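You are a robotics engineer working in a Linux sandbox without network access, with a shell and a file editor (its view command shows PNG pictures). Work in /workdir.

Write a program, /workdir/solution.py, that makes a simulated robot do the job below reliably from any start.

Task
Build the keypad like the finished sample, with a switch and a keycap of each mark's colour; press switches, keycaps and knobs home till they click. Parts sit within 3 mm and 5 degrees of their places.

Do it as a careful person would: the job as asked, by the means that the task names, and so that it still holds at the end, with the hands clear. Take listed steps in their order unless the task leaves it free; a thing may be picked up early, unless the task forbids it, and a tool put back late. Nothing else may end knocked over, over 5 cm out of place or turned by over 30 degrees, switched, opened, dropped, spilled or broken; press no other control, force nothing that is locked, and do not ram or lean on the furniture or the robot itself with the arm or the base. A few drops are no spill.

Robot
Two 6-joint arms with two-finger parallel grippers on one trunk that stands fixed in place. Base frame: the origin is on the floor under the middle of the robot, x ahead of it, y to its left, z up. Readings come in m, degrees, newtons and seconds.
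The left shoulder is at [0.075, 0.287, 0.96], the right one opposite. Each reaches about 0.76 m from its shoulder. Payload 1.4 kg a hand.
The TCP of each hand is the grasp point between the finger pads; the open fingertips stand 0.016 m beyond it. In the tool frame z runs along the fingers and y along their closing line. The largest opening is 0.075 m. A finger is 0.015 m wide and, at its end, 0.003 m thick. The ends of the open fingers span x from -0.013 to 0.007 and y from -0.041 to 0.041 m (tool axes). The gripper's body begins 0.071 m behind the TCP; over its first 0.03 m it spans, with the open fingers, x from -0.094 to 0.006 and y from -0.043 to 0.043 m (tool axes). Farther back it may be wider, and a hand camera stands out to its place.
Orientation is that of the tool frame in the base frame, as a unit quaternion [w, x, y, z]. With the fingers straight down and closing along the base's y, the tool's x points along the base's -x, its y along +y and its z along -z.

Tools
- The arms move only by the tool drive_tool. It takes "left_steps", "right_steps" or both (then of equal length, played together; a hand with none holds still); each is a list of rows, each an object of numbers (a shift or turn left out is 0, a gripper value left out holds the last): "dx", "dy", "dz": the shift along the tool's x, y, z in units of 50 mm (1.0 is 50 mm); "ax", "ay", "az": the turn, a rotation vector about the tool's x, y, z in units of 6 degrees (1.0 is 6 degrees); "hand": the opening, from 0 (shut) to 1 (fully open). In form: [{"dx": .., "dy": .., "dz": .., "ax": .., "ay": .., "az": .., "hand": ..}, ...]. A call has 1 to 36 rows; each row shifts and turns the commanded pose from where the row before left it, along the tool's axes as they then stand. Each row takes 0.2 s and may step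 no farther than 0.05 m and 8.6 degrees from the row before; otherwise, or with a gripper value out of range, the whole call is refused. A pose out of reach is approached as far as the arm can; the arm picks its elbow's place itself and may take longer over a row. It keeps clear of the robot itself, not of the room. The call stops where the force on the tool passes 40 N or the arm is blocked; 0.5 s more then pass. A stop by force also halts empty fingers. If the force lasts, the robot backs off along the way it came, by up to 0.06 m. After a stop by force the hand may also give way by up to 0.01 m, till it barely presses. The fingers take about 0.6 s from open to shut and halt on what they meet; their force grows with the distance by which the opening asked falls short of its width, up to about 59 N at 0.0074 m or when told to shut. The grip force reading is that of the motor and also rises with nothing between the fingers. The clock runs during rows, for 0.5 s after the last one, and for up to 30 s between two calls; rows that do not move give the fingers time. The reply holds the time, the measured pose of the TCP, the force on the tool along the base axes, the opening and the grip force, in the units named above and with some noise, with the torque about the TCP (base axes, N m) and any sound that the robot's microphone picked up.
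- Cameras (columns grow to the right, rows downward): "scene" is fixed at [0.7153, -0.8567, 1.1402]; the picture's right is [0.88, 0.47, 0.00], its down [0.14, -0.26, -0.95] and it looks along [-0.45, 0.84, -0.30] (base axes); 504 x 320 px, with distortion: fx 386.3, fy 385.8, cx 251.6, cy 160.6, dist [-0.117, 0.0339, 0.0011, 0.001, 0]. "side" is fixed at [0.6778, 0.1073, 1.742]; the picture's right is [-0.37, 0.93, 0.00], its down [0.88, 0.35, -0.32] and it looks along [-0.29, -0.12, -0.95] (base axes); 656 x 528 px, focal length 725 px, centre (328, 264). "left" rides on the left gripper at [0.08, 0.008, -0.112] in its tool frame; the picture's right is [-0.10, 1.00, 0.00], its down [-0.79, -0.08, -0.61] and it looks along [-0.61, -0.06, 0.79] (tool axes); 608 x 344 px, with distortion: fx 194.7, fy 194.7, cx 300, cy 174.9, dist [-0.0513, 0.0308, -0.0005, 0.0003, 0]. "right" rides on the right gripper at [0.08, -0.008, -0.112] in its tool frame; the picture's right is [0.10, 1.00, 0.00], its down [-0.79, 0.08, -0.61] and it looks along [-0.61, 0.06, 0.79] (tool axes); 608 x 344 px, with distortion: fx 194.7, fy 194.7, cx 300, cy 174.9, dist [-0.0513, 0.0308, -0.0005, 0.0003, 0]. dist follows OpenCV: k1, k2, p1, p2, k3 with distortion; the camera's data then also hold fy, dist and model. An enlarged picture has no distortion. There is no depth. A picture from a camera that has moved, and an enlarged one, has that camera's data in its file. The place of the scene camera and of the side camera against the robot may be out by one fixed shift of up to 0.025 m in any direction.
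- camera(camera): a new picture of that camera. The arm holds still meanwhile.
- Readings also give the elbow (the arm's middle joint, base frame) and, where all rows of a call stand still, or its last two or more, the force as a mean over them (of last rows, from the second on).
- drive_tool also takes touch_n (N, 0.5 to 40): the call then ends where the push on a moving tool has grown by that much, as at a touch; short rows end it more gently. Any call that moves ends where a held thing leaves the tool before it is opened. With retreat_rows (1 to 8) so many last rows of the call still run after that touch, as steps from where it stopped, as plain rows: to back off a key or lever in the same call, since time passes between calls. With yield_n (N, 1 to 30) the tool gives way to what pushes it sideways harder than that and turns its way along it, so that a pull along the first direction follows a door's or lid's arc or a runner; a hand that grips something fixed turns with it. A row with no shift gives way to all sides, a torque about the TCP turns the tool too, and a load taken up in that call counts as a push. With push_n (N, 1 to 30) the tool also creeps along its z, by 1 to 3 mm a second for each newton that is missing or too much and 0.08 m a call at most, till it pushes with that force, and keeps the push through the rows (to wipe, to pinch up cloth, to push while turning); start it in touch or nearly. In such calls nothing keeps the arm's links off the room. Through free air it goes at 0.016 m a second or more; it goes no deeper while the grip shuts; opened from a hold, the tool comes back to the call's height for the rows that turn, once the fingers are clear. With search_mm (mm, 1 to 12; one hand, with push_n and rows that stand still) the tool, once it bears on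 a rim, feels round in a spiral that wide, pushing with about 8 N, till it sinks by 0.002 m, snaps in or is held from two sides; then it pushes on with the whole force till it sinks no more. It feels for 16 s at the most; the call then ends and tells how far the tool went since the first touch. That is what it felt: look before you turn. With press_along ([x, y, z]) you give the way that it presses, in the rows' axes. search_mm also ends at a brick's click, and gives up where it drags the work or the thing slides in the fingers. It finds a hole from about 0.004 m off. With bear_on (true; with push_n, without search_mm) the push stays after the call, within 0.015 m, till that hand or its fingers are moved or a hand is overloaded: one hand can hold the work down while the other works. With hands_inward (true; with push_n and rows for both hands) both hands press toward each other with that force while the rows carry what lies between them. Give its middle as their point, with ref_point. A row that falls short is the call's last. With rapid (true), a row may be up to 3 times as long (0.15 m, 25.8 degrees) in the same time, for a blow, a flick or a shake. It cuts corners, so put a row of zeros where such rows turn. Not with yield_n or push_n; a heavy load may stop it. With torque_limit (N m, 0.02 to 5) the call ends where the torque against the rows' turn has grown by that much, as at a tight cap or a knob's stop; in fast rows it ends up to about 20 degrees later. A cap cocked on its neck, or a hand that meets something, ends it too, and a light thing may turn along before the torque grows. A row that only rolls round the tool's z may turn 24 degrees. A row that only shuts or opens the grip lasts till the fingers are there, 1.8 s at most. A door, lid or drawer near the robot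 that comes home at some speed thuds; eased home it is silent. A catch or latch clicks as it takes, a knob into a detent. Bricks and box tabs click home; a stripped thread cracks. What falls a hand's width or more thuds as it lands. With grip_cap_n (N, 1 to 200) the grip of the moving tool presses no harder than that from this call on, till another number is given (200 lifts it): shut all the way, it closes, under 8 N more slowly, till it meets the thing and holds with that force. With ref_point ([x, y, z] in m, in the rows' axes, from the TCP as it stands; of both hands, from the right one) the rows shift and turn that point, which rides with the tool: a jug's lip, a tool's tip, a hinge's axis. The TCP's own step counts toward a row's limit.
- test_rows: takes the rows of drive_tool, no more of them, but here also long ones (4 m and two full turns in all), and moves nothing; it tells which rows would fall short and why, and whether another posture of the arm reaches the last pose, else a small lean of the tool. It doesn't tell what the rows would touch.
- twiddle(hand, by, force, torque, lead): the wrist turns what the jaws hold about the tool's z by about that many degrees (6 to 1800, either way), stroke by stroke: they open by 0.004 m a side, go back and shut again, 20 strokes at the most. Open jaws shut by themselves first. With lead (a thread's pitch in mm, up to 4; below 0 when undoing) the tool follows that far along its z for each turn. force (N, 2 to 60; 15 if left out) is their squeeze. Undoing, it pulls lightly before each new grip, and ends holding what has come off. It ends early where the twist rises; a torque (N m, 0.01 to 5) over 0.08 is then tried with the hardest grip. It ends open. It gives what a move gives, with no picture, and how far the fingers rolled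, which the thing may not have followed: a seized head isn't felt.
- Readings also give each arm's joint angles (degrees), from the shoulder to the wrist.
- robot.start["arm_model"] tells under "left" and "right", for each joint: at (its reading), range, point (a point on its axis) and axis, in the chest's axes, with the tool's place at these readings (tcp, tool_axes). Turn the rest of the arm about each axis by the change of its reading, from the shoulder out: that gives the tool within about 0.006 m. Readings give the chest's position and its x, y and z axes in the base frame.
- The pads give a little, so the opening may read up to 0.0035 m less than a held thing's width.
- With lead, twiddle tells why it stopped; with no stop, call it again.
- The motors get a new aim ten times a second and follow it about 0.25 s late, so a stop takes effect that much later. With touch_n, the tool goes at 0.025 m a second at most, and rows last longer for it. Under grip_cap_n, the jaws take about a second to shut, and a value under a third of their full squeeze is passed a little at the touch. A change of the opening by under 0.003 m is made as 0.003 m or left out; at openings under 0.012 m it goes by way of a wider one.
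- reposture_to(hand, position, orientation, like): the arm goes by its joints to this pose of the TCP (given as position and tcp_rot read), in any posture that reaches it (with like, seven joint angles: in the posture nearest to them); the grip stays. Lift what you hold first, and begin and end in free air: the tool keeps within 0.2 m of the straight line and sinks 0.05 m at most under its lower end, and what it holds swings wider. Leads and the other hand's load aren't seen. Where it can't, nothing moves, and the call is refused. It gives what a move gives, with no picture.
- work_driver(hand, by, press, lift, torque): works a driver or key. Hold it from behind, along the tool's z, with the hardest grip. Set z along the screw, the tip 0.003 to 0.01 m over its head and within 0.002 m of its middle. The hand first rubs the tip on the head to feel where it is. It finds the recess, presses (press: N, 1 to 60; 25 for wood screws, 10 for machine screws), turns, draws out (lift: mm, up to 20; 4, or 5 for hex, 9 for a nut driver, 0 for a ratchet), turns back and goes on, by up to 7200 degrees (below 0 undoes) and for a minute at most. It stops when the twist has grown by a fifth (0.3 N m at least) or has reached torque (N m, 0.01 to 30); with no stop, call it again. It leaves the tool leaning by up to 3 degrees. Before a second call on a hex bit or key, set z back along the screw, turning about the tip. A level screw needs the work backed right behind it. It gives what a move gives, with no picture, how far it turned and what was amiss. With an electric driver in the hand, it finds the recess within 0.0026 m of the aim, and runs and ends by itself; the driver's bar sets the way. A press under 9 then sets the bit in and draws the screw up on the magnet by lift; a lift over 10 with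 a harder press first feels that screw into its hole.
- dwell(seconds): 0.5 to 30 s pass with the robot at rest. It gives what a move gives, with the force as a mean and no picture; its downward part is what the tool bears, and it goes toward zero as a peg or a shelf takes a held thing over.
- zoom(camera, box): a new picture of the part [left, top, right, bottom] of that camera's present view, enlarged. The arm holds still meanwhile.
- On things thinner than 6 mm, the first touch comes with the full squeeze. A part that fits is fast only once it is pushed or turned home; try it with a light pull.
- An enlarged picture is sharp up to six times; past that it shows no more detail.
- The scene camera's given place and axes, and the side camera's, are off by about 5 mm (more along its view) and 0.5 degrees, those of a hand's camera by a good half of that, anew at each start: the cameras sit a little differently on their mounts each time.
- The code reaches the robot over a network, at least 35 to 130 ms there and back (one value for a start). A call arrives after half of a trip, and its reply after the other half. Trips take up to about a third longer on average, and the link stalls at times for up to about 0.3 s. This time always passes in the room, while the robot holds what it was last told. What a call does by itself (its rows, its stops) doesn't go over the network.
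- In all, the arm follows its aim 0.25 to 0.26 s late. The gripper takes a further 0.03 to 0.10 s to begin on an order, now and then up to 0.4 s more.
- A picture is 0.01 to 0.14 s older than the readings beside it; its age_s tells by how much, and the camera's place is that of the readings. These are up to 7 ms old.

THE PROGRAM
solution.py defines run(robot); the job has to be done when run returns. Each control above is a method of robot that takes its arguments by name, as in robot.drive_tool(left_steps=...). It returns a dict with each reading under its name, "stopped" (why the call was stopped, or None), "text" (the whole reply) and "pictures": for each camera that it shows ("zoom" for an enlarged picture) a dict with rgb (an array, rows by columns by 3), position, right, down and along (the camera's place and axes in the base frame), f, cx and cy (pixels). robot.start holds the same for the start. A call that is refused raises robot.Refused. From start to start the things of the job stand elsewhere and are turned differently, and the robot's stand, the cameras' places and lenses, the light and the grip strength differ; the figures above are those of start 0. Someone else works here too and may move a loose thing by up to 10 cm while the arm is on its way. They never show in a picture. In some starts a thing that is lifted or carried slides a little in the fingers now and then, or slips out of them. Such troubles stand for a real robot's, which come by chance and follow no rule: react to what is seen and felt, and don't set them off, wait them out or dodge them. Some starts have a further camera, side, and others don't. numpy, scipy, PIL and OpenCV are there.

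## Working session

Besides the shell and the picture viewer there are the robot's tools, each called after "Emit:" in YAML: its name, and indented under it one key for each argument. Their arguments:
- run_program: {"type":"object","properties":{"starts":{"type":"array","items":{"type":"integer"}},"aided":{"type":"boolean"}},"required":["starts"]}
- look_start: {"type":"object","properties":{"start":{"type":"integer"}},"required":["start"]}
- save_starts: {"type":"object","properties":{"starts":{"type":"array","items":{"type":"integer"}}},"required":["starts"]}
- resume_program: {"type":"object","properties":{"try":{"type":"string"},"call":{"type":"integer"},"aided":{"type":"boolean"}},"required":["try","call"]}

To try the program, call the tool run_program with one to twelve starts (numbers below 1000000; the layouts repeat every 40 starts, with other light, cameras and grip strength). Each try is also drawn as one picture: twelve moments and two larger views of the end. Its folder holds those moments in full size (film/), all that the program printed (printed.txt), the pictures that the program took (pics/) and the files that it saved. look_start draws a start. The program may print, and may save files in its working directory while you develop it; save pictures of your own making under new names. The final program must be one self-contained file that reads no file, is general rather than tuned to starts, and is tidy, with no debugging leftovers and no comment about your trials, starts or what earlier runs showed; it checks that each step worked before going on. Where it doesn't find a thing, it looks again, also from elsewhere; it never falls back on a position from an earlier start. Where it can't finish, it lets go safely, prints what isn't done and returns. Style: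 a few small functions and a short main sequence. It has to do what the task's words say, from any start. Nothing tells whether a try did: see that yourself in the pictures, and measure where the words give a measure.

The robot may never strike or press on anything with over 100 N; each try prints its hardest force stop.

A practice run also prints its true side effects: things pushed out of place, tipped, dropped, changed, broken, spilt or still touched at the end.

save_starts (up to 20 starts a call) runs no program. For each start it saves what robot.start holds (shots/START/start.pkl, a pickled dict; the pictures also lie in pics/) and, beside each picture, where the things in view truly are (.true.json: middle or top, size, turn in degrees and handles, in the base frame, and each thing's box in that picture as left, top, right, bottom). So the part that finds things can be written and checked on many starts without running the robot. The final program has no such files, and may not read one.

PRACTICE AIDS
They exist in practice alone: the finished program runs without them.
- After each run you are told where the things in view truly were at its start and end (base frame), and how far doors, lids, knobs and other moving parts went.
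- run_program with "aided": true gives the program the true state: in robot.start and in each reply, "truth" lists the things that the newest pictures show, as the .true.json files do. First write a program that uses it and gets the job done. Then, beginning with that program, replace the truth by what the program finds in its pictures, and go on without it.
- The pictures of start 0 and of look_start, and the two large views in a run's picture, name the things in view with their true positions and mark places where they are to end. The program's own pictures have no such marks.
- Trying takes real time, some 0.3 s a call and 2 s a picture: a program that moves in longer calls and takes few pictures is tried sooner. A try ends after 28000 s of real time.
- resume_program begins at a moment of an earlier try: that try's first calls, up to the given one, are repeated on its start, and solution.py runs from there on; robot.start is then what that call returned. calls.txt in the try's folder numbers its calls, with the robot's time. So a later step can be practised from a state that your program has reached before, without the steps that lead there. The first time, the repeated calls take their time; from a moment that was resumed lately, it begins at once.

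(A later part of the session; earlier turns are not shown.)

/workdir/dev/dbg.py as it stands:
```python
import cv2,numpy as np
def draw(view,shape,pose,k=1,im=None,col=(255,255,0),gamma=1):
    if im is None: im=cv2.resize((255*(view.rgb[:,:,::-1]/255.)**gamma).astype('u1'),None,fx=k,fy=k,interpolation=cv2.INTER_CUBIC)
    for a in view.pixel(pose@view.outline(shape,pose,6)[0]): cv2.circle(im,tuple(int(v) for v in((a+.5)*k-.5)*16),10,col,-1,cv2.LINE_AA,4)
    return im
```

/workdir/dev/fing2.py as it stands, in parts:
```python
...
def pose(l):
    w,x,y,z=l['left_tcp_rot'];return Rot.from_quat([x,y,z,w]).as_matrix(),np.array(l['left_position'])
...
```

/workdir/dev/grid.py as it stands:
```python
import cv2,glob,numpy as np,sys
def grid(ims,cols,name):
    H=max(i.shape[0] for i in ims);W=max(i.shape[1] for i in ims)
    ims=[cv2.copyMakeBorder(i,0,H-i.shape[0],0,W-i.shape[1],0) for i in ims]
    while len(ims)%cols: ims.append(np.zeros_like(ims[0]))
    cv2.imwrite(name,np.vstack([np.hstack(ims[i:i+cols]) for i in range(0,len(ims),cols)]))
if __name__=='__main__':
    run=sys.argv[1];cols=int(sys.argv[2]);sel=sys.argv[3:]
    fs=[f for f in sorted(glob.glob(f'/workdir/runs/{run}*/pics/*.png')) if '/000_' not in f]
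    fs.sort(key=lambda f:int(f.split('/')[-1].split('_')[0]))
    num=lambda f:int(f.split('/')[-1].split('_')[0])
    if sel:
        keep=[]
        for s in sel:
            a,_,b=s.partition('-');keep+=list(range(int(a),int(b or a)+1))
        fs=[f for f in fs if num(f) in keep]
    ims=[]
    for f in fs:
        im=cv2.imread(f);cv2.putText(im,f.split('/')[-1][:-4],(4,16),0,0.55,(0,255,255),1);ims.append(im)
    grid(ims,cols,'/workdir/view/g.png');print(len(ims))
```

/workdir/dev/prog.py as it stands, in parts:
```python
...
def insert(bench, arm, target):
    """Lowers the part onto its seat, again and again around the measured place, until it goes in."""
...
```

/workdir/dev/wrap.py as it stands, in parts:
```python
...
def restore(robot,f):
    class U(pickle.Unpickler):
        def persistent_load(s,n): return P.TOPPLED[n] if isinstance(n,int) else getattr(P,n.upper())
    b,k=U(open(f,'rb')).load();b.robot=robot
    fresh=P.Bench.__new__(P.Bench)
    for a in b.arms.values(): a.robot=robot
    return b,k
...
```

```bash
cd /workdir; cat dev/src/f_plan.py
```

```text
# ---------------------------------------------------------------- choosing a grasp

HOVER = 0.058
STOP_COST = 3
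WIDEST = np.array([(119, 0, -117), (55, 0, -95), (8, -75, -80), (8, 75, -80), (-98, -72, -80), (-98, 72, -80)]) * MM
CROSSBEAM = prism(150, 900, 0, 868)
NO_PADS = np.zeros((0, 3))
BULK = np.array([(x, y, z) for x, z in ((103, -93), (119, -117), (63, -120)) for y in range(-28, 29, 14)]
                + [(x, y, -66) for x in (-98, -72, -45, 8) for y in range(-46, 47, 23)]) * MM


@dataclass
class Grasp:
    cost: float
    arm: Arm
    part: Part
    pose: Pose      # of the part as it lies
    hand: Pose      # in the frame of that pose
    width: float    # of the part between the fingers
    target: Pose    # of that pose: in the case's frame for a seat, in the base frame for a stop on the table
    stop: bool


def hand_on(kind, tilt, shift=0.0, heading=0.0):
    """The hand's pose on a part. With no heading it closes along the part's y."""
    R, side = tool(0, tilt), 1 if tilt >= 0 else -1
    lowest = np.array([1 + 5.3 * side, 0, 15.7]) * MM
    return flat(0, 0, 0, heading) @ Pose([-shift - side * 5.5 * MM * np.cos(tilt) ** 6, 0, kind.grip] - R @ lowest, R)


def opening_for(width):
    return width + (0.011 if 0.01 < width < 0.04 else 0.016)


def finger_points(opening):
    return np.array([(7 - u * (12 + 22.5 * v), side * (opening / MM / 2 + w * (2.8 + 3.7 * v)), 15.5 - 21.5 * v)
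                     for u, v, w, side in product((0, 0.5, 1), np.linspace(0, 1, 5), (0, 1), (-1, 1))]) * MM


def effort(arm, hand, pads, obstacles):
    """A cost that grows as the joints near their limits, as the hand comes close to things, and where it failed."""
    tcp = arm.tcp_for(hand)
    q = np.array([joints_for(arm.side, tcp.raised(h)) for h in (0, HOVER)]).T / DEG
    spare = np.array([(q[2] - 33) / 24, (88 - abs(q[3])) / 10, (118 - abs(q[5])) / 16, (116 - q[1]) / 8]).min(1)
    points = hand @ np.vstack([BULK, pads])
    room = np.array([solid.clearance(points) for solid in obstacles] + [np.ones(len(points))])
    room[-1, :len(BULK)] = points[:len(BULK), 2] - TABLE - 6 * MM
    room = np.r_[room.min(1), CROSSBEAM.clearance(tcp @ WIDEST).min() - 3 * MM]
    crowding = np.maximum(0, 5 * MM - room) / (2.5 * MM)
    failures = sum(apart(hand, other) < 0.04 and turn_between(hand, other) < 20 * DEG for other in arm.balked)
    return 25 * np.sum(np.maximum(0, 1 - spare) ** 2) + np.sum(np.minimum(crowding, 6) ** 2) + 5 * failures


def holds(kind, stop):
    """Ways to hold a part, as the hand's pose on it, the width between the fingers and a cost."""
    tilts = (-20, -8, 8, 20, 32, 44) if kind.toppled else range(-24 if kind is BEZEL else 0, 46, 4)
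    for tilt, shift in product(tilts, (0.015, 0.035) if kind is BEZEL else (0,)):
        hand, cost = hand_on(kind, tilt * DEG, shift), (0.15 if stop else 0.8) * (tilt / 10) ** 2
        yield hand, kind.width, cost
        if kind.turns == 1:
            for heading in (90, 180, 270):
                yield hand_on(kind, tilt * DEG, heading=heading * DEG), kind.width, cost
        elif stop and kind.turns == 4:
            yield hand_on(kind, tilt * DEG, heading=45 * DEG), 1.4 * kind.width, cost + 8


def grasps(bench, part, at, targets, stop):
    """For each arm and hold, the best way to take a part from a pose to a target, and the cost of its second half."""
    around, at_target = bench.obstacles(part), bench.obstacles(part, case=stop)
    poses = [at.turned(turn) for turn in turns(part.kind)]
    for arm, (hand, width, cost) in product(bench.arms.values(), holds(part.kind, stop)):
        pads = finger_points(opening_for(width))
        picks = [effort(arm, pose @ hand, pads, around) + 0.2 * turn_between(pose @ hand, arm.hand) for pose in poses]
        places = [effort(arm, (target if stop else bench.case @ target) @ hand, pads, at_target) + extra + cost
                  for target, extra in targets]
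        pose, (target, _) = poses[np.argmin(picks)], targets[np.argmin(places)]
        yield Grasp(min(picks) + min(places), arm, part, pose, hand, width, target, stop), min(places)


def cheapest(ways):
    return min(ways, key=lambda grasp: grasp.cost)


def turns(kind):
    return np.arange(kind.turns) * 2 * np.pi / kind.turns


def table_grid():
    xs, ys = np.meshgrid(np.arange(*AREA[:, 0], 0.01), np.arange(*AREA[:, 1], 0.01))
    return np.c_[xs.ravel(), ys.ravel(), np.full(xs.size, TABLE)]


def strain(points, side, easy):
    """A cost that grows as points lie beyond a distance that is easy to reach for an arm."""
    reach = distance(points, side)
    return (np.maximum(0, np.maximum(reach - easy, 0.26 - reach)) / 0.035) ** 2


def strains(points, easy):
    return np.array([strain(points, side, easy) for side in BASES])


def free_spot(bench, part, side):
    """An empty place on the table for a part, within easy reach of an arm."""
    spots, goal = table_grid(), bench.site or bench.case
    obstacles = bench.obstacles(part) + [prism(104, 35, -30, 30).at(goal)]
    room = np.min([solid.clearance(spots + 0.004 * UP) for solid in obstacles], axis=0)
    cramped = np.maximum(0, (0.125 if part.kind.large else 0.038) - room) / 0.006
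    remote = np.maximum(0, bench.outside(spots) + (0.05 if part.kind.large else 0.02)) / 0.005
    cost = cramped ** 2 + remote ** 2 + norm(spots - goal.p) + 4 * np.maximum(0, spots[:, 0] - 0.5)
    return spots[np.argmin(cost + strain(spots, side, 0.47) + 0.3 * strain(spots, nearest_side(part.pose.p), 0.5))]


def ways_aside(bench, part, side):
    """Grasps that take a part to an empty place on the table."""
    spot = free_spot(bench, part, side)
    targets = [(flat(*spot, yaw * DEG), 0) for yaw in range(-90, 91, 30)]
    return [grasp for grasp, _ in grasps(bench, part, part.pose, targets, stop=True)]


def ways_upright(bench, part):
    """Grasps that take a toppled part to an empty place and on the way tip it towards upright."""
    spot, targets = free_spot(bench, part, nearest_side(part.pose.p)), []
    for (tip, cost), yaw in product(((64, 0), (52, 4), (40, 12), (0, 25)), range(0, 360, 30)):
        R = rot(yaw * DEG * UP) @ rot([0, -tip * DEG, 0])
        targets.append((Pose(spot - (part.kind.points @ R[2]).min() * UP, R), cost))
    return [grasp for grasp, _ in grasps(bench, part, part.pose, targets, stop=True)]


def ways_to_seat(bench, part, seat, may_stop):
    """Grasps for the way to the seat, and for a stop on the table if a new grip there may be much better."""
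    if part.kind.toppled:
        return ways_upright(bench, part)
    beside = any(kind is part.kind and apart(pose, seat) < 0.025 for kind, pose in bench.fitted)
    between = beside * (30 if part.kind is KEYCAP else 4)
    targets = [(seat.turned(turn), between * abs(np.sin(turn))) for turn in turns(part.kind)]
    direct, placing = zip(*grasps(bench, part, part.pose, targets, stop=False))
    if not may_stop or cheapest(direct).cost < min(placing) + STOP_COST:
        return direct
    detours = ways_aside(bench, part, direct[np.argmin(placing)].arm.side)
    onward = cheapest(grasp for grasp, _ in grasps(bench, part, cheapest(detours).target, targets, stop=False))
    return [*direct, *(replace(grasp, cost=grasp.cost + onward.cost + STOP_COST) for grasp in detours)]


def in_the_way(bench, centres, R):
    """For each loose part, whether it lies where the case would stand at each of the centres."""
    return np.array([(np.abs((part.pose.p - centres) @ R)[..., :2] < (0.123, 0.054)).all(-1) & (not part.kind.large)
                     for part in bench.loose])


def assembly_cost(bench, centres, R):
    """How hard it is to bring the missing parts to their seats, with the case at each of the centres."""
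    costs = []
    for kind, seat, colour in bench.missing():
        fitting = strains(centres + R @ seat.p, 0.45)
        part = bench.best(kind, colour)
        picking = strains(part.pose.p, 0.48)[:, None] if part else np.zeros((2, 1))
        costs.append(np.minimum((fitting + picking).min(0), fitting.min(0) + picking.min(0) + 1.5))
    return len(SEATS) * np.mean(costs, axis=0)


def work_site(bench):
    """The place on the table where the case is best worked on; None if that is where it stands."""
    case, centres = bench.case, table_grid() + (CASE_FOOT - TABLE) * UP
    fixed = [prism(112, 62, -30, 42).at(bench.sample)] if bench.sample else []
    fixed += [prism(108, 46, -30, 30).at(part.pose) for part in bench.loose if part.kind.large]
    best, site = assembly_cost(bench, case.p[None], case.R)[0] - 22, None
    for turn in np.arange(-90, 91, 15) * DEG:
        R = rot((case.yaw + turn) * UP)
        rims = centres[:, None] + FOOTPRINT @ R.T
        cost = assembly_cost(bench, centres, R) + 4 * in_the_way(bench, centres, R).sum(0) + turn ** 2
        cost += np.min([strains(case @ (x * MM, 0, 0), 0.52)[:, None] + strains(centres + R[:, 0] * x * MM, 0.48)
                        for x in POSTS], axis=(0, 1))
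        cost[bench.outside(rims).max(1) > -0.008] = np.inf
        for solid in fixed:
            cost[solid.clearance(rims).min(1) < 0] = np.inf
        if cost.min() < best:
            best, site = cost.min(), Pose(centres[cost.argmin()], R)
    return site


def ways_to_site(bench):
    """Grasps on the case's posts that take it to the work site."""
    ways, pads = [], finger_points(0.022)
    around = bench.obstacles(case=False)[:-len(POSTS)]
    for x, heading in product(POSTS, np.arange(0, 360, 15) * DEG):
        frame = flat(x * MM, 0, 0, heading)
        kind = Kind("case", placed(bench.keypad, frame.inv), 1, 0.006, 0.033, 0.018, case=frame.inv)
        part = Part(kind, "grey", bench.case @ frame, 1.0)
        on_case = [prism(3, 3, 0, 33.4, x=-x)] + [box(other).at(seat) for other, seat in bench.fitted]
        for arm, tilt in product(bench.arms.values(), np.arange(0, 46, 5) * DEG):
            hand = hand_on(kind, tilt)
            cost = 0.3 * (tilt / (10 * DEG)) ** 2 + 3 * np.cos(heading) ** 2
            for case in (bench.case, bench.site):
                cost += effort(arm, case @ frame @ hand, pads, around + placed(on_case, case))
            ways.append(Grasp(cost, arm, part, part.pose, hand, kind.width, bench.site @ frame, True))
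    return ways


def case_route(bench, arm, start, goal):
    """Poses on the way of the carried case that are within reach and keep it off the sample."""
    def cost(route):
        rims = np.vstack([pose @ arm.holding.kind.case @ FOOTPRINT for pose in route])
        room = prism(96, 27, -200, 200).at(bench.sample).clearance(rims).min() if bench.sample else 1.0
        reach = max(effort(arm, pose @ arm.held.inv, NO_PADS, []) for pose in route[::3])
        return reach + 1000 * max(0.0, 0.035 - room) + 0.2 * len(route)

    middle, turn = Pose((start.p + goal.p) / 2, start.R), (start.inv @ goal).yaw
    stops = [middle.moved([x, y, 0]).turned(k * turn)
             for x, y, k in product((0, -0.05, -0.1), (0, -0.08, 0.08), (0, 0.5, 1))]
    return min((glide(start, stop, 0.016, 3 * DEG) + glide(stop, goal, 0.016, 3 * DEG) for stop in stops), key=cost)


def choose_poke(bench, point):
    """The arm, and the hand's pose in the case's frame, that suit best for pressing on a point of the case."""
    obstacles, ways = bench.obstacles(case=False), []
    for arm, swerve, tilt in product(bench.arms.values(), range(-45, 46, 15), range(8, 46, 4)):
        reach = bench.case @ point - BASES[arm.side]
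        R = tool(np.arctan2(reach[1], reach[0]) + swerve * DEG - bench.case.yaw, tilt * DEG)
        hand = Pose(point - R @ (TIP - [1.5 * MM, 0, 0]), R)
        cost = effort(arm, bench.case @ hand, NO_PADS, obstacles) + 0.3 * (tilt / 10) ** 2 + abs(swerve) / 15
        ways.append((cost, arm, hand))
    return min(ways, key=lambda way: way[0])[1:]
```

```bash
cd /workdir; cat dev/src/g_job.py; cat dev/wrap.py
```

```text
# ---------------------------------------------------------------- taking a part

def close_in(bench, plan):
    """Goes over a part until a look from there bears out the part and one of the grasps planned for it."""
    arm = None
    for visit in range(7):
        grasp = min(plan(), key=lambda way: way.cost + way.arm.parked * (0.3 + visit ** 2))
        part, hover = grasp.part, (grasp.pose @ grasp.hand).raised(HOVER)
        in_sight = grasp.arm is arm and apart(hover, arm.hand) < 0.05 and part.quality > SURE
        in_sight = in_sight and (visit > 2 or turn_between(hover, arm.hand) < 35 * DEG)
        arm = bench.use(grasp.arm.side)
        arm.travel(hover, opening_for(grasp.width))
        if in_sight:
            return grasp
        bench.lost_at = part.pose.p
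        if part.kind.case:
            see_case(bench, arm, bench.case.inv @ part.pose.p, wide=True)
            continue
        view = arm.look(part.pose.p, 1.7 if part.kind.large else 3 if part.kind.toppled else 2.2)
        bench.loose.remove(part)
        if part.kind is BEZEL:
            pose, quality = track(view, BEZEL.shape, part.pose, 0.035, 8)
            if quality > 0.5:
                bench.note(Part(BEZEL, part.colour, arm.level(pose) @ pose, quality))
        else:
            bench.scan_parts(view, afresh=True)
    raise Setback("it is not where it was seen")


def reach_round(grasp):
    """Lowers the open fingers until the camera shows the part between them as planned. Returns its pose."""
    arm, kind, pose, blocked = grasp.arm, grasp.part.kind, grasp.pose, 0
    tolerance = np.array([1.5, 2.5, 0.55 if kind.turns == 4 else 1.0]) * MM * (1.7 if kind is KNOB or kind.toppled else 1)
    for step in range(7):
        arm.approach((pose @ grasp.hand).raised(0.016 if step == 0 else 0))
        arm.learn(0.8 if step == 0 else 0.5)
        view = arm.look(pose @ [0, 0, kind.grip + 3 * MM], 2 if kind.large else 6)
        guesses = [pose] if step or kind.turns > 4 else [pose.turned(k * DEG) for k in (-4, -2, 0, 2, 4)]
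        guess = view.align(kind.shape, guesses, int((0.009 if step == 0 else 0.004) * view.scale(pose.p)))
        guess = guess if kind.toppled else flat(*guess.p, guess.yaw)
        pose, quality = view.refine(kind.shape, guess, 0.01, doubt(kind), (12, 8, 6, 4, 3, 2))
        if quality < 0.35:
            raise Setback("it is not where it was seen")
        miss = (pose.inv @ arm.hand).p - grasp.hand.p
        if step and np.all(np.abs(miss) < tolerance * (0.85 + 0.15 * step)):
            return pose
        blocked = blocked + 1 if step and miss[2] > 3.5 * MM else 0
        if blocked == 3:
            break
    raise Setback("the hand does not get round it")


def take(bench, grasp):
    arm, part, kind = grasp.arm, grasp.part, grasp.part.kind
    bench.handled = part.label
    bench.loose = [other for other in bench.loose
                   if other is not part and (kind.name == "knob" or other.label != part.label)]
    pose = reach_round(grasp)
    held, part.pose = arm.hand.inv @ pose, flat(*pose.p, pose.yaw)
    arm.grip(0)
    if not kind.width - (0.011 if kind.toppled else 0.0038) < arm.opening < grasp.width + 2 * MM:
        arm.grip(opening_for(grasp.width))
        raise Setback("the fingers missed it")
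    arm.holding = part
    arm.held = arm.gripped = Pose(held.p * [1, 0, 1], rot(np.cross(held.R[:, 1], grasp.hand.R[1])) @ held.R)


def let_go(arm, by):
    arm.holding = None
    arm.grip(arm.opening + by)
    arm.rise()


def put_down(bench, arm, pose):
    part = arm.holding
    if part.kind.case:
        carry_case(bench, arm, pose)
    else:
        arm.travel(Pose((*pose.p[:2], TABLE + HOVER), pose.R) @ arm.held.inv)
    arm.lift(part.pose.p[2] + 0.008 - arm.bottom(arm.tcp), pace=0.008)
    arm.settle()
    pose = arm.hand @ arm.held
    if part.kind.case:
        bench.case = flat(*pose.p, pose.yaw) @ part.kind.case
    else:
        bench.note(Part(part.kind, part.colour, flat(*pose.p[:2], arm.bottom(arm.tcp), pose.yaw), 1.0))
    let_go(arm, 0.012)


def carry_case(bench, arm, goal):
    """Carries the case slowly and level, just above the parts on the table."""
    case, height = arm.holding, arm.holding.pose.p[2] + 0.042
    arm.lift(height + 0.01 - (arm.hand @ arm.held).p[2], pace=0.007)
    see_held(arm, arm.look(arm.hand @ arm.held @ case.kind.case.p, 1.8))
    start, height = arm.hand @ arm.held, height + arm.aim.p[2] - arm.tcp.p[2]
    route = case_route(bench, arm, *(flat(*pose.p[:2], height, pose.yaw) for pose in (start, goal)))
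    if not arm.drive([arm.tcp_for(pose @ arm.held.inv) for pose in route]):
        raise Setback("the arm is blocked")
    see_held(arm, arm.look(arm.hand @ arm.held @ case.kind.case.p, 1.8))


def move(bench, plan):
    """Takes a part, and sets it down again if the plan is for a stop on the table."""
    grasp = close_in(bench, plan)
    take(bench, grasp)
    if grasp.stop:
        put_down(bench, grasp.arm, grasp.target)
    return grasp


def fetch(bench, kind, colour, seat):
    """Gets a part into the hand that is to fit it. Returns that arm and the part's pose in the case."""
    stops = 0
    for _ in range(7):
        grasp = move(bench, lambda: ways_to_seat(bench, bench.locate(kind, colour), seat, may_stop=stops < 2))
        if not grasp.stop:
            return grasp.arm, grasp.target
        stops += not grasp.part.kind.toppled
    raise Setback("it does not come to stand upright")


def clear_site(bench):
    """Grasps that take one of the parts off the work site."""
    parts = blockers(bench)
    if not parts:
        raise Setback("the place is empty after all")
    return ways_aside(bench, max(parts, key=lambda part: part.quality), nearest_side(bench.site.p))


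def blockers(bench):
    return [part for part, there in zip(bench.loose, in_the_way(bench, bench.site.p, bench.site.R)) if there]


def draw_case_near(bench):
    """Carries the case to where the arms can work on it upright and press hard, after clearing that place."""
    checked = None
    for _ in range(14):
        with setbacks(bench, "case"):
            bench.find_case()
            bench.site = site = work_site(bench)
            if not site:
                break
            if not checked or apart(site, checked) > 0.05:
                bench.visit((nearest_side(site.p), site.p[0] + 0.03, site.p[1]))
                checked = site
            elif blockers(bench):
                move(bench, lambda: clear_site(bench))
            else:
                checked = None
                arm = move(bench, lambda: ways_to_site(bench)).arm
                arm.grip(0.05)
                see_case(bench, arm, bench.case.inv @ arm.hand.p * [0.5, 0, 0], wide=True)
    bench.site, bench.berth = None, bench.case


# ---------------------------------------------------------------- fitting a part

FORCES = (9, 16, 22, 28)


def see_held(arm, view, screens=()):
    """Measures how the part lies in the fingers, in which it may have slid or turned."""
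    kind, sight, pads = arm.holding.kind, arm.gripped.p - arm.mount.p, view.screens
    view.screens = [*pads, *screens]
    drift = sight * (sight @ (arm.held.p - arm.gripped.p)) / (sight @ sight)
    prior = arm.hand @ Pose(arm.held.p - drift, arm.gripped.R)
    pose, quality = view.refine(kind.shape, prior, 0.4 * MM, 0.5 * DEG, (4, 3, 2))
    if quality < 0.55:
        pivot = arm.hand @ Pose(TIP)
        for turn in (0, -4, 4, -8, 8, -13, 13, -19, 19):
            guess = pivot @ Pose(R=rot([0, turn * DEG, 0])) @ pivot.inv @ prior
            guess = view.align(kind.shape, [guess], int(0.006 * view.scale(prior.p)))
            slid, better = view.refine(kind.shape, guess, 1.5 * MM, np.array([0.5, 1.5, 0.5]) * DEG, (6, 4, 3, 2))
            better -= 0.08 + 0.012 * turn_between(slid, prior) / DEG
            if better > max(quality, 0.5):
                pose, quality, arm.gripped = slid, better, arm.hand.inv @ slid
    arm.held = arm.hand.inv @ pose
    view.screens = pads + placed(FRAME if kind is BEZEL else kind.shape, pose)
    if turn_between(pose, prior) > 10 * DEG:
        raise Setback("it has turned in the fingers")


def see_case(bench, arm, point, wide=False):
    """Measures the case's pose, and that of the part in the hand, in a picture around a point of the case."""
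    hidden = bool(arm.holding) and arm.holding.kind is BEZEL
    view = arm.look(bench.case @ point, 1.8 if wide or hidden else 4)
    if arm.holding:
        see_held(arm, view, [] if wide or hidden else bench.tall_things())
    if wide:
        pose, quality = bench.track_case(view, 0.032, 8)
    else:
        pose, quality = track(view, bench.keypad, bench.case, 0.005, sway=(0.03 if hidden else 1.5) * DEG)
    if quality < 0.35 or bench.agreement(view, pose) < -1:
        if not wide:
            return see_case(bench, arm, point, wide=True)
        bench.lose_case()
        raise Setback("the case is not where it was seen")
    fix = arm.level(pose) if wide else Pose()
    view.pose, view.screens, bench.case = fix @ view.pose, placed(view.screens, fix), fix @ pose
    return view


def insert(bench, arm, target):
    """Lowers the part onto its seat, again and again around the measured place, until it goes in."""
    kind = arm.holding.kind
    sight = target @ [-0.02 if kind is BEZEL else 0, 0, kind.rim]
    inside = kind.rim - (3 * MM if kind.rim > 0.01 else 1.4 * MM)

    def lower(height, ahead=0.0):
        arm.approach((bench.case @ target @ Pose((ahead, 0, height))) @ arm.held.inv)

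    def offset():
        if ((bench.case @ target).inv @ arm.hand @ arm.held).p[2] > inside - 3 * MM:
            see_case(bench, arm, sight)
        return ((bench.case @ target).inv @ arm.hand @ arm.held).p

    aside = Pose((0, 0.045 if kind is BEZEL else 0, max(kind.rim + 0.024, 0.05 - kind.home)))
    arm.travel(bench.case @ target @ aside @ arm.held.inv)
    see_case(bench, arm, target.p, wide=True)
    for height, gain in ((0.013, 0.8), (0.005, 0.5)):
        lower(kind.rim + height)
        arm.learn(gain)
        offset()
    for ahead in (0, 0, -1, 1, 0, -1, 1, -2, 2, 0, -3, 3):
        lower(kind.rim - kind.plunge, ahead * MM)
        miss = offset()
        if miss[2] > inside:
            arm.learn(0.4, touching=True)
            if norm(miss[:2]) < 1.6 * MM or miss[2] < kind.rim - 0.3 * MM:
                arm.press(3.5, rub=0.003)
                miss = offset()
        if miss[2] < inside and norm(miss[:2]) < 3 * MM:
            arm.lift(-max(0.0, miss[2]) - 2 * MM, pace=0.004)
            return
    raise Setback("it does not go in")


def press_until_click(arm, before, forces):
    for newtons in forces:
        if arm.clicks == before:
            arm.press(newtons)


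def set_in(bench, kind, colour, seat):
    """Fetches a part, presses it into its seat and lets go. Returns the arm that did."""
    arm, target = fetch(bench, kind, colour, seat)
    before = arm.clicks
    insert(bench, arm, target)
    press_until_click(arm, before, {SWITCH: (9, 14), BEZEL: (4,)}.get(kind, FORCES))
    let_go(arm, 0.004 if kind.turns == 4 else 0.01)
    arm.grip(FULL_OPENING if kind is BEZEL else 0.04)
    return arm


def inspect(bench, arm, kind, target):
    """The pose of a part against its seat, or None if it is not there."""
    if kind is BEZEL:
        pose, quality = track(arm.look(bench.case @ target.p, 1.8), kind.shape, bench.case @ target, 0.005)
        return (bench.case @ target).inv @ pose if quality > 0.5 else None
    view = see_case(bench, arm, target.p)
    view.screens += bench.tall_things() + placed(CASE[:1], bench.case)
    seat = bench.case @ target
    fits = [view.refine(kind.shape, seat.raised(height * MM), np.array([0.5, 0.5, 2]) * MM, doubt(kind), (6, 4, 3, 2))
            for height in (0, 1.5, 4, 8)]
    pose, quality = max(fits, key=lambda fit: fit[1])
    return seat.inv @ pose if quality > 0.4 else None


def poke(bench, kind, target):
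    """Presses a part home with the closed fingertips. Returns the arm that did."""
    bench.find_case()
    top = target.p + kind.height * UP
    arm, hand = choose_poke(bench, top)
    bench.use(arm.side).travel((bench.case @ hand).raised(0.04), 0)
    see_case(bench, arm, top, wide=True)
    for height in (0.014, 0.007):
        arm.approach((bench.case @ hand).raised(height))
        arm.learn(0.7)
        see_case(bench, arm, top)
    before = arm.clicks
    arm.approach((bench.case @ hand).raised(-0.003))
    press_until_click(arm, before, FORCES)
    arm.rise()
    arm.grip(0.04)
    return arm


# ---------------------------------------------------------------- the job

@contextmanager
def setbacks(bench, subject):
    """Reports a setback, raises the hands and puts back what they hold, so that the step can be begun anew."""
    try:
        yield
    except (Setback, bench.robot.Refused) as setback:
        print(f"{subject}: {setback}")
        bench.upset |= {bench.handled} if bench.handled else set()
        for arm in bench.arms.values():
            with suppress(Setback, bench.robot.Refused):
                if not arm.parked:
                    bench.lost_at = arm.hand.p
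                    arm.balked.append(arm.hand)
                    arm.rise()
                if arm.holding:
                    put_down(bench, bench.use(arm.side), arm.holding.pose)


def prepare(bench):
    """Has the case within easy reach, at first and whenever it has been moved, as long as its posts can be held."""
    bench.find_case()
    if not bench.has(BEZEL) and not (bench.berth and apart(bench.case, bench.berth) < 0.025):
        draw_case_near(bench)


def build(bench, kind, seat, colour):
    """Fits one part, beginning anew after a setback, and enters it as fitted once it is seen in its seat."""
    bench.begin_step()
    before, pokes, seated = bench.clicks, 0, False
    for _ in range(14):
        if bench.vain_searches >= 2:
            return
        with setbacks(bench, f"{colour} {kind.name}"):
            if seated or bench.clicks > before:
                pokes, arm = pokes + 1, poke(bench, kind, seat)
            else:
                prepare(bench)
                arm, seated = set_in(bench, kind, colour, seat), True
            clicked = bench.clicks > before
            if not inspect(bench, arm, kind, seat) and not (clicked and seated):
                before, seated = bench.clicks, False
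                raise Setback("it is not in its seat")
            if clicked or not kind.clicks or pokes >= 3:
                bench.fitted.append((kind, seat))
                return
            seated = True


def supported(bench, kind, seat):
    """Whether the part that goes beneath one is there."""
    if kind is KEYCAP:
        return any(other is SWITCH and apart(pose, seat) < MM for other, pose in bench.fitted)
    return kind is not KNOB or bench.has(BEZEL)


def clicks_owed(bench):
    return sum(kind.clicks for kind, _ in bench.fitted) - bench.clicks


def press_all_home(bench):
    """Presses on keys and knobs in turn while a click is lacking, as one part may have popped another out."""
    for kind, seat in 2 * bench.fitted:
        if kind in (KEYCAP, KNOB) and clicks_owed(bench) > 0:
            with setbacks(bench, kind.name):
                poke(bench, kind, seat)


def report(bench):
    for kind, _, colour in bench.missing():
        print(f"Not done: {colour} {kind.name}")
    if clicks_owed(bench) > 0:
        print(f"Not done: {clicks_owed(bench)} of the parts did not click home")


def run(robot):
    bench = Bench(robot)
    with setbacks(bench, "Not done, the keypad"):
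        survey(bench)
        for kind, seat, colour in bench.missing():
            if supported(bench, kind, seat):
                build(bench, kind, seat, colour)
        press_all_home(bench)
        report(bench)
    for arm in bench.arms.values():
        with setbacks(bench, f"{arm.side} arm"):
            bench.park(arm)
"""Debug wrapper: logs and overlays around prog.py."""
import sys,time,pickle,os,traceback; sys.path.insert(0,'/workdir/dev')
import numpy as np,cv2,prog as P
from dbg import draw
np.set_printoptions(precision=1,suppress=True,linewidth=170)
P.Pose.__repr__=lambda s:f'<{(s.p*1000).round(1)} {np.degrees(P.rotvec(s.R)).round(1)}>'
LOG=[None];N=[0];T0=time.time();STAT={}
def log(*a): print(*a,file=LOG[0],flush=True)
def hook(obj,name,after=None,before=None):
    f=getattr(obj,name)
    def g(*a,**k):
        if before: before(*a,**k)
        r=f(*a,**k)
        if after: after(r,*a,**k)
        return r
    setattr(obj,name,g)
def save(view,tag,*pairs):
    im=None
    for (sh,p),c in zip(pairs,((255,255,0),(255,0,255),(0,255,0))*9): im=draw(view,sh,p,im=im,col=c,gamma=.75)
    if im is None: im=view.rgb[:,:,::-1]
    N[0]+=1;cv2.imwrite(f'v{N[0]:03d}_{tag}.jpg',im);return f'v{N[0]:03d}'
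last={}
def a_refine(r,view,shape,*a,**k):
    if not hasattr(view,'fits'): view.fits=[]
    view.fits.append((shape,r[0],r[1]));last['view']=view
hook(P.View,'refine',a_refine)
def a_look(v,arm,*a):
    u=last.get('look')
    if u is not None and last.get('taking') and hasattr(u,'fits'): tk(u,last['hand'])
    last['look']=v;last['hand']=arm.hand
def tk(u,hand):
    sh,p,q=u.fits[-1];log('   take',save(u,'take',(sh,p)),f'q{q:.2f} tip',(p.inv@hand@P.TIP)*1000,f'lean {p.lean/P.DEG:.1f}')
hook(P.Arm,'look',a_look)
def b_take(bench,g):
    last['taking']=True;last['look']=None;R=g.hand.R
    log(f'  plan w{g.width*1000:.0f} {g.part.colour} {g.part.kind.name} {g.arm.side} cost {g.cost:.1f} {'TOPPLED'+str(P.TOPPLED.index(g.part.kind)) if g.part.kind.toppled else ''} tilt {np.degrees(np.arccos(-R[2,2])):.0f} from {g.pose} q{g.part.quality:.2f} to {g.target}',"STOP-OVER" if g.stop else '')
    if g.stop: STAT['relay']=STAT.get('relay',0)+1
def a_take(r,bench,g):
    last['taking']=False;tk(last['look'],last['hand']);log(f'  gripped {g.arm.opening*1000:.1f} lag',g.arm.lag[:3]*1000)
hook(P,'take',a_take,b_take)
def a_send(ok,arm,rows):
    STAT['calls']=STAT.get('calls',0)+1
hook(P.Arm,'send',a_send)
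def a_read(r,arm,reply):
    if reply.get('stopped'): log('  STOP',reply['stopped']);STAT['stops']=STAT.get('stops',0)+1
    for l in reply.get('text','').split('\n'):
        if 'out of reach' in l: log('  SHORT',l[:6],l[55:220]);STAT['short']=STAT.get('short',0)+1
    if reply.get('heard'): log('  heard',reply['heard'])
    last['t']=reply.get('time_s',last.get('t'));last['reply']=reply
hook(P.Arm,'read',a_read)
def a_scan(r,bench,view,afresh=False):
    if bench.handled in bench.upset and afresh: pickle.dump((view.rgb,view.f,view.centre,view.pose,view.screens,bench.handled),open(f'v{N[0]+1:03d}.pkl','wb'))
    log('  scan',save(view,'scan',*[(p.kind.shape,p.pose) for p in bench.loose][:27]),len(bench.loose),[(p.label,p.kind.toppled and P.TOPPLED.index(p.kind),p.pose,round(p.quality,2)) for p in bench.loose if p.label in bench.upset and p.label==bench.handled])
hook(P.Bench,'scan_parts',a_scan)
def a_survey(r,bench):
    log('case',bench.case,bench.sureness,'sample',bench.sample,bench.colours[:6])
    for p in bench.loose: log('  ',p.colour,p.kind.name,p.pose,f'{p.quality:.2f}')
    for a in bench.arms.values(): log(a.side,'skew',np.degrees(a.skews).round(1).tolist(),'mount',a.mount)
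hook(P,'survey',a_survey)
def a_site(r,bench): log('site',r,'case',bench.case,f"t={last.get('t')}")
hook(P,'work_site',a_site)
def b_onaim(arm): last['aim']=arm.aim,arm.tcp
def a_onaim(r,arm):
    if not r: log('  OFF AIM',arm.side,last['aim'],arm.tcp,[l for l in last['reply']['text'].split('\n') if not l.startswith(('left','right','chest'))]);STAT['offaim']=STAT.get('offaim',0)+1
hook(P.Arm,'on_aim',a_onaim,b_onaim)
def b_held(arm,view,*a): last['g']=arm.gripped
def a_held(r,arm,view,*a):
    if arm.gripped is not last['g']: log('   SLID',last['g'].inv@arm.gripped)
    if arm.holding.kind.case:
        sc=view.screens;view.screens=sc[:2];log('   carried',save(view,'held',(arm.holding.kind.shape,arm.hand@arm.held)),[round(f[2],2) for f in view.fits],arm.hand@arm.held);view.screens=sc
hook(P,'see_held',a_held,b_held)
def b_insert(bench,arm,target): last['target']=target;last['pecks']=0
hook(P,'insert',None,b_insert)
def a_see(view,bench,arm,point,wide=False):
    pairs=[(bench.keypad,bench.case)];o=f'case q{max(f[2] for f in view.fits[-5 if wide else -1:]):.2f} lean {bench.case.lean/P.DEG:.1f}'
    if arm.holding and 'target' in last:
        pairs.append((arm.holding.kind.shape,arm.hand@arm.held));e=(bench.case@last['target']).inv@arm.hand@arm.held
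        o+=f" held q{'/'.join(f'{f[2]:.2f}' for f in view.fits[:-6 if wide else -1])} d{(arm.gripped.inv@arm.held).p*1000} rel {e} rim {arm.holding.kind.rim*1000:.1f}"
    sc=view.screens;view.screens=sc[:2];log('   see',save(view,'see',*pairs),'W' if wide else '',o);view.screens=sc
hook(P,'see_case',a_see)
hook(P.Arm,'press',lambda r,arm,n,rub=0:log(f'   press {n}'))
def a_insp(r,bench,arm,kind,target):
    v=last['view'];b=max(v.fits[-4:],key=lambda f:f[2]);log('  inspect',save(v,'insp',b[:2]),r,f'q{b[2]:.2f}')
hook(P,'inspect',a_insp)
def b_poke(*a): log('  POKE');STAT['poke']=STAT.get('poke',0)+1
hook(P,'poke',None,b_poke)
def b_fit(bench,kind,colour,seat): last['taking']=False;log(f"== {colour} {kind.name} t={last.get('t')} real {time.time()-T0:.0f}")
hook(P,'set_in',None,b_fit)
DROP=None
RNG=np.random.default_rng(5);dropped={}
def arm_drop(bench,arm,target):
    p=arm.holding;key=p.label+(round(float(target.p[0]),3),)
    if DROP and DROP(p) and key not in dropped: dropped[key]=1;last['drop']=arm
hook(P,'insert',None,arm_drop)
def b_send(arm,rows):
    if last.get('drop') is arm and len(rows)>=5 and arm.bottom(arm.tcp)>P.TABLE+.04:
        last['drop']=None;k=int(RNG.integers(0,len(rows)-4));rows[k]['hand']=(arm.opening+.012)/.075;rows[k+3]['hand']=0.0
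        rows+=[{'dx':0.0}]*min(3,36-len(rows));log(f'  DROP injected row {k}/{len(rows)} from',arm.tcp,'to',arm.aim)
hook(P.Arm,'send',None,b_send)
ONLY=None
RESUME=None
class Counted:
    def __init__(s,r): s.r=r;s.n=0;s.start=r.start;s.Refused=r.Refused
    def __getattr__(s,k):
        f=getattr(s.r,k)
        def g(**a): s.n+=1;return f(**a)
        return g
def snapshot(bench,k):
    import copy
    r=bench.robot;b=copy.copy(bench);b.robot=None;b.arms={s:copy.copy(a) for s,a in bench.arms.items()}
    for a in b.arms.values(): a.robot=None;a.lens={**a.lens,'rgb':np.zeros(a.lens['rgb'].shape,'u1')}
    class Pk(pickle.Pickler):
        def persistent_id(s,o): return (P.TOPPLED.index(o) if o.toppled else o.name) if isinstance(o,P.Kind) and not o.case else None
    os.makedirs('st',exist_ok=True);Pk(open(f'st/{r.n}.pkl','wb')).dump((b,k));log(f'#### step {k} call {r.n}')
def restore(robot,f):
    class U(pickle.Unpickler):
        def persistent_load(s,n): return P.TOPPLED[n] if isinstance(n,int) else getattr(P,n.upper())
    b,k=U(open(f,'rb')).load();b.robot=robot
    fresh=P.Bench.__new__(P.Bench)
    for a in b.arms.values(): a.robot=robot
    return b,k
def run(robot):
    robot=Counted(robot);b0=P.build;first=[0]
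    def build(bench,kind,seat,colour):
        k=[s is seat for _,s in P.SEATS].index(True)
        if k<first[0]: return True
        snapshot(bench,k);return b0(bench,kind,seat,colour)
    P.build=build
    if RESUME:
        bench,first[0]=restore(robot,RESUME);robot.n=int(RESUME.split('/')[-1][:-4])
        P.Bench=lambda robot:bench;P.survey=lambda bench:None
    if ONLY is not None:
        b=P.build;P.build=lambda bench,kind,seat,colour:b(bench,kind,seat,colour) if ONLY(kind,colour) else True;P.supported=lambda *a:True
    LOG[0]=open('log.txt','w');P.print=lambda *a:(log('!!',*a),last.__setitem__('taking',False),STAT.setdefault('setbacks',[]).append(a[0]))
    try: P.run(robot)
    except Exception: log(traceback.format_exc());raise
    from collections import Counter
    STAT['setbacks']=dict(Counter(STAT.get('setbacks',[])));print(STAT,f'real {time.time()-T0:.0f}');log('END',STAT)
```

```bash
cd /workdir; head -60 runs/037_start4023/log.txt | cut -c1-220; grep -n '!!' runs/037_start4023/log.txt; ls runs/037_start4023 | head -30; cat dev/show.py
```

```text
  scan v001 14 []
  scan v002 15 []
  scan v003 15 []
  scan v004 15 []
  scan v005 15 []
  scan v006 15 []
case <[531.   89.4 749.2] [-0.1  0.3 89.7]> {'case': np.float64(0.8448759913444519), 'sample': np.float64(0.8560851216316223)} sample <[575.1 310.6 754.6] [ 0.1 -0.  89.7]> ['green', 'red', 'blue', 'yellow', 'purple', 'o
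   white bezel <[451.8  72.3 748.7] [ 0.   0.  89.5]> 0.70
   purple switch <[395.5  29.1 755. ] [ 0.5  0.6 66.1]> 0.66
   blue keycap <[456.7 -58.3 752.7] [-0.2 -0.2  2.9]> 0.65
   yellow switch <[485.2 329.6 750.4] [ 0.8  0.3 60.7]> 0.51
   red keycap <[616.9 -81.  751. ] [-0.2 -0.2 53.9]> 0.50
   purple keycap <[ 611.9 -189.3  751.3] [-0.2  0.1 72.9]> 0.47
   blue switch <[408.7 202.  753.3] [ 0.1  0.  29.7]> 0.64
   red switch <[413.  299.2 752.8] [ 0.3 -0.1 60.3]> 0.64
   orange switch <[441.  338.  754.4] [ 0.2  0.1 84.3]> 0.63
   green switch <[462.2 250.2 755.8] [ 0.4  0.  72.3]> 0.57
   green keycap <[645.  150.6 751.7] [-0.4 -0.3 80.5]> 0.49
   yellow keycap <[391.1 -43.  752.3] [ 1.6  0.9 -1.2]> 0.76
   brass knob <[ 417. -102.  750.] [ 0.5 -0.9 -0. ]> 0.67
   brass knob <[505.3 -89.1 748. ] [-0.2 -0.2 -0.1]> 0.58
   orange keycap <[ 550.  -155.5  749.9] [ 0.1 -0.4 15.3]> 0.57
left skew [[0.8, -0.7, 0.0], [0.6, -0.8, 0.0], [0.4, -1.4, 0.0], [2.5, -1.2, 0.0]] mount <[  78.6    6.4 -110.5] [-28.4 -31.4  91.7]>
right skew [[-0.9, -0.8, 0.0], [-0.5, -1.1, 0.0]] mount <[  79.4   -6.3 -110.9] [-30.5 -27.7  81.1]>
#### step 0 call 38
site <[470. 280. 752.] [ 0.   0.  89.7]> case <[531.   89.4 749.2] [-0.1  0.3 89.7]> t=58.4
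  scan v007 15 []
site <[470. 280. 752.] [ 0.   0.  89.7]> case <[531.   89.4 749.2] [-0.1  0.3 89.7]> t=70.7
  scan v008 15 []
  plan w16 yellow switch left cost 0.1  tilt 0 from <[484.6 331.5 751.5] [  0.1  -0.2 -30.1]> q0.76 to <[410. 380. 750.] [  0.   0. -90.]> STOP-OVER
   take v009 q0.91 tip [-7.5  1.2 22.8] lean 0.7
   take v010 q0.89 tip [-5.4  0.4  5.3] lean 0.7
  gripped 14.3 lag [-1.  -0.7 -3.5]
site <[470. 280. 752.] [ 0.   0.  89.7]> case <[531.   89.4 749.2] [-0.1  0.3 89.7]> t=101.5
  scan v011 15 []
  plan w16 orange switch left cost 0.0  tilt 0 from <[443.6 337.  749.7] [ -0.    0.4 -95.6]> q0.67 to <[410. 340. 750.] [  0.   0. -90.]> STOP-OVER
   take v012 q0.86 tip [-6.1 -0.2 21.7] lean 0.9
   take v013 q0.86 tip [-6.   0.6  4.7] lean 0.8
  gripped 14.6 lag [-1.5 -1.1 -3. ]
site <[470. 280. 752.] [ 0.   0.  89.7]> case <[531.   89.4 749.2] [-0.1  0.3 89.7]> t=125.2
  scan v014 15 []
  scan v015 15 []
  scan v016 15 []
  plan w16 green switch left cost 0.0  tilt 0 from <[464.6 246.5 752.3] [ -0.2   0.5 -18. ]> q0.73 to <[410. 260. 750.] [  0.   0. -90.]> STOP-OVER
   take v017 q0.86 tip [-8.1  0.8 24.2] lean 0.9
   take v018 q0.77 tip [-6.1 -0.2  4.6] lean 0.9
  gripped 14.5 lag [-0.7 -1.7 -3.7]
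site <[470. 280. 752.] [ 0.   0.  90.1]> case <[531.2  88.8 748.6] [ 0.8  0.3 90.1]> t=159.1
   see v019 W case q0.92 lean 0.0
  plan w6 grey case left cost 0.7  tilt 15 from <[532.9 164.6 751.2] [-0.   0.  -0.1]> q1.00 to <[469.9 356.  752. ] [0.  0.  0.1]> STOP-OVER
   take v020 q0.93 tip [-4.7 -0.4 35.8] lean 0.1
   take v021 q0.91 tip [-4.3 -0.1 17.7] lean 0.1
  gripped 5.0 lag [-0.8 -1.2 -4.4]
   carried v022 [0.89] <[521.1 169.8 782.1] [1.5 2.9 0.6]>
   carried v023 [0.9] <[461.9 360.6 803.3] [1.5 1.4 0.3]>
   see v024 W case q0.94 lean 0.2
site None case <[465.6 285.4 750.1] [ 0.1 -0.1 88.9]> t=190.6
== green switch t=190.6 real 222
  scan v025 15 []
  plan w16 green switch left cost 0.0  tilt 0 from <[406.3 259.9 752.1] [-0.1  0.4 -0.1]> q0.74 to <[-47.6   0.    9.4] [0. 0. 0.]> 
316:!! orange keycap: it is not to be seen
333:!! orange keycap: it is not to be seen
384:!! Not done: orange keycap
calls.txt
film
film.png
log.txt
pics
printed.txt
solution.py
st
v001_scan.jpg
v002_scan.jpg
v003_scan.jpg
v004_scan.jpg
v005_scan.jpg
v006_scan.jpg
v007_scan.jpg
v008_scan.jpg
v009_take.jpg
v010_take.jpg
v011_scan.jpg
v012_take.jpg
v013_take.jpg
v014_scan.jpg
v015_scan.jpg
v016_scan.jpg
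v017_take.jpg
v018_take.jpg
v019_see.jpg
v020_take.jpg
v021_take.jpg
v022_held.jpg
import cv2,glob,sys,os
from grid import grid
d=sorted(glob.glob('/workdir/runs/*'))[-1] if sys.argv[1]=='-' else glob.glob(f'/workdir/runs/{sys.argv[1]}*')[0]
cols=int(sys.argv[2]);fs=[]
for p in sys.argv[3:]: fs+=[f for f in sorted(glob.glob(d+'/'+p)) if '/000_' not in f or '000' in p]
ims=[]
for f in fs:
    im=cv2.imread(f);k=min(1,608/im.shape[1],346/im.shape[0])*float(os.environ.get('K',1));im=cv2.resize(im,None,fx=k,fy=k,interpolation=cv2.INTER_AREA)
    cv2.putText(im,f.split('/')[-1][:-4],(4,16),0,0.55,(0,255,255),1);ims.append(im)
grid(ims,cols,'/workdir/view/g.png');print(d,len(ims))
```

```bash
cd /workdir; sed -n 60,345p runs/037_start4023/log.txt | grep -v "see v\|take v\|press\|heard\|gripped\|inspect" | cut -c1-200
```

```text
  plan w16 green switch left cost 0.0  tilt 0 from <[406.3 259.9 752.1] [-0.1  0.4 -0.1]> q0.74 to <[-47.6   0.    9.4] [0. 0. 0.]> 
  POKE
#### step 1 call 151
== red switch t=257.0 real 265
  scan v040 14 []
  plan w16 red switch left cost 0.1  tilt 0 from <[413.1 298.5 752.4] [  0.2   0.4 -29.2]> q0.70 to <[-28.6   0.    9.4] [0. 0. 0.]> 
  POKE
#### step 2 call 187
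== blue switch t=320.8 real 306
  scan v054 13 []
  plan w16 blue switch left cost 0.0  tilt 0 from <[409.6 196.7 752.4] [ 0.1  0.4 29.9]> q0.70 to <[-9.5  0.   9.4] [0. 0. 0.]> 
  POKE
#### step 3 call 223
== yellow switch t=383.3 real 348
  scan v068 12 []
  plan w16 yellow switch left cost 0.0  tilt 0 from <[407.1 378.7 752.2] [ 0.2 -0.2 -0.1]> q0.73 to <[9.5 0.  9.4] [0. 0. 0.]> 
  POKE
#### step 4 call 261
== purple switch t=450.5 real 389
  scan v083 11 []
  plan w16 purple switch left cost 0.0  tilt 0 from <[398.7  27.3 754. ] [ -0.1   0.4 -23.3]> q0.66 to <[28.6  0.   9.4] [0. 0. 0.]> 
  POKE
#### step 5 call 297
== orange switch t=516.0 real 433
  scan v097 10 []
  plan w16 orange switch left cost 0.0  tilt 0 from <[408.3 339.3 752. ] [ 0.1  0.1 -0. ]> q0.69 to <[47.6  0.   9.4] [0. 0. 0.]> 
   SLID <[ 0.6 -0.1  1. ] [ 0.1  0.9 -0.1]>
  POKE
#### step 6 call 333
== green keycap t=579.3 real 478
  scan v111 9 []
  plan w18 green keycap left cost 5.8  tilt 40 from <[654.6 148.  748.4] [  0.1  -0.7 -14.7]> q0.87 to <[520. 140. 750.] [  0.   0. -30.]> STOP-OVER
  scan v115 9 []
  plan w18 green keycap left cost 0.1  tilt 0 from <[524.7 142.6 749.2] [   0.3    0.7 -119.2]> q0.79 to <[-47.6   0.   20.4] [0. 0. 0.]> 
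#### step 7 call 375
== red keycap t=651.2 real 522
  scan v124 8 []
  plan w18 red keycap right cost 8.3  tilt 44 from <[628.5 -85.3 748.9] [ 0.  -1.1 53.3]> q0.93 to <[520.  80. 750.] [0. 0. 0.]> STOP-OVER
  scan v127 8 []
  plan w18 red keycap left cost 2.2  tilt 16 from <[523.7  84.7 750.2] [ 0.4 -0.5  1.5]> q0.80 to <[-28.6   0.   20.4] [0. 0. 0.]> 
#### step 8 call 416
== blue keycap t=728.4 real 566
  scan v136 7 []
  plan w18 blue keycap left cost 6.4  tilt 28 from <[464.3 -61.1 750.1] [ 0.5 -1.1  3.8]> q0.87 to <[-9.5  0.  20.4] [0. 0. 0.]> 
#### step 9 call 441
== yellow keycap t=768.7 real 594
  scan v146 6 []
  plan w18 yellow keycap left cost 0.5  tilt 8 from <[394.  -32.9 753.7] [-0.  -1.6 -5.3]> q0.67 to <[ 9.5  0.  20.4] [0. 0. 0.]> 
#### step 10 call 468
== purple keycap t=812.7 real 617
  scan v157 5 []
  plan w18 purple keycap right cost 4.8  tilt 32 from <[ 623.  -196.7  747.2] [  0.1  -1.5 -12.7]> q0.79 to <[410. -50. 750.] [  0.   0. -30.]> STOP-OVER
  scan v162 5 []
  plan w18 purple keycap left cost 0.5  tilt 0 from <[410.7 -48.6 752. ] [ 0.5 -0.9 56.6]> q0.70 to <[28.6  0.  20.4] [0. 0. 0.]> 
#### step 11 call 513
== orange keycap t=898.2 real 670
  scan v171 4 []
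  scan v172 4 []
  scan v173 4 []
  scan v174 4 []
  scan v175 4 []
  scan v176 4 []
  scan v177 4 []
  scan v178 4 []
  scan v179 4 []
  scan v180 4 []
  scan v181 4 []
  scan v182 4 []
  scan v183 4 []
  scan v184 4 []
!! orange keycap: it is not to be seen
== orange keycap t=1034.7 real 792
  scan v185 4 []
  scan v186 4 []
  scan v187 4 []
  scan v188 4 []
  scan v189 4 []
  scan v190 4 []
  scan v191 4 []
  scan v192 4 []
  scan v193 4 []
  scan v194 4 []
  scan v195 4 []
  scan v196 4 []
  scan v197 4 []
  scan v198 4 []
  scan v199 4 []
!! orange keycap: it is not to be seen
#### step 12 call 580
== white bezel t=1141.0 real 900
  plan w48 white bezel left cost 0.0  tilt 0 from <[454.9  73.1 749.5] [ -0.2   0.9 -90.3]> q0.98 to <[ 0.  0. 14.] [0. 0. 0.]> 
#### step 13 call 603
```

```bash
cd /workdir/dev; cat t16.py; python3 - <<'EOF'
import sys; sys.path.insert(0,'/workdir/dev')
import wrap,prog as P,pickle
for n in (375,416,441,468,513,580):
    b,k=wrap.restore(None,f'/workdir/runs/037_start4023/st/{n}.pkl')
    print(n,[(p.label,p.pose,round(p.quality,2)) for p in b.loose if p.pose.p[1]<-0.12])
EOF
K=1 python3 show.py 037_start4023 2 'v124*' 'v136*' 'v157*' 'v171*'
```

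```text
import sys,glob,pickle,numpy as np,prog as P
np.set_printoptions(precision=1,suppress=True)
def load(f):
    class U(pickle.Unpickler):
        def persistent_load(s,n): return P.TOPPLED[n] if isinstance(n,int) else getattr(P,n.upper())
    return U(open(f,'rb')).load()
if __name__=='__main__':
  for d in sorted(sum((glob.glob('/workdir/runs/'+a) for a in sys.argv[1:]),[])):
    fs=sorted(glob.glob(d+'/st/*.pkl'),key=lambda f:int(f.split('/')[-1][:-4]))
    S=np.array([[P.rotvec(b.arms[s].skew.R)/P.DEG for s in('left','right')] for b,k in map(load,fs)])
    if len(sys.argv)==2 and '*' not in sys.argv[1]: print(S.reshape(-1,6))
    else: print(d[14:],*[f'{s} first {S[0,i]} last {S[-1,i]} max {P.norm(S[:,i]).max():.1f}' for i,s in enumerate('LR')])
375 [(('keycap', 'purple'), <[ 611.9 -189.3  751.3] [-0.2  0.1 72.9]>, np.float64(0.47)), (('keycap', 'orange'), <[ 550.  -155.5  749.9] [ 0.1 -0.4 15.3]>, np.float64(0.57))]
416 [(('keycap', 'purple'), <[ 611.9 -189.3  751.3] [-0.2  0.1 72.9]>, np.float64(0.47)), (('keycap', 'orange'), <[ 550.  -155.5  749.9] [ 0.1 -0.4 15.3]>, np.float64(0.57))]
441 [(('keycap', 'purple'), <[ 611.9 -189.3  751.3] [-0.2  0.1 72.9]>, np.float64(0.47)), (('keycap', 'orange'), <[ 550.3 -150.   752.2] [-0.2 -0.4 10.1]>, np.float64(0.79))]
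468 [(('keycap', 'purple'), <[ 611.9 -189.3  751.3] [-0.2  0.1 72.9]>, np.float64(0.47)), (('keycap', 'orange'), <[ 550.3 -150.   752.2] [-0.2 -0.4 10.1]>, np.float64(0.79))]
513 [(('keycap', 'yellow'), <[ 553.3 -156.2  746.1] [ 0.7  1.9 14. ]>, 0.8)]
580 [(('keycap', 'yellow'), <[ 553.3 -156.2  746.1] [ 0.7  1.9 14. ]>, 0.8)]
/workdir/runs/037_start4023 4
```

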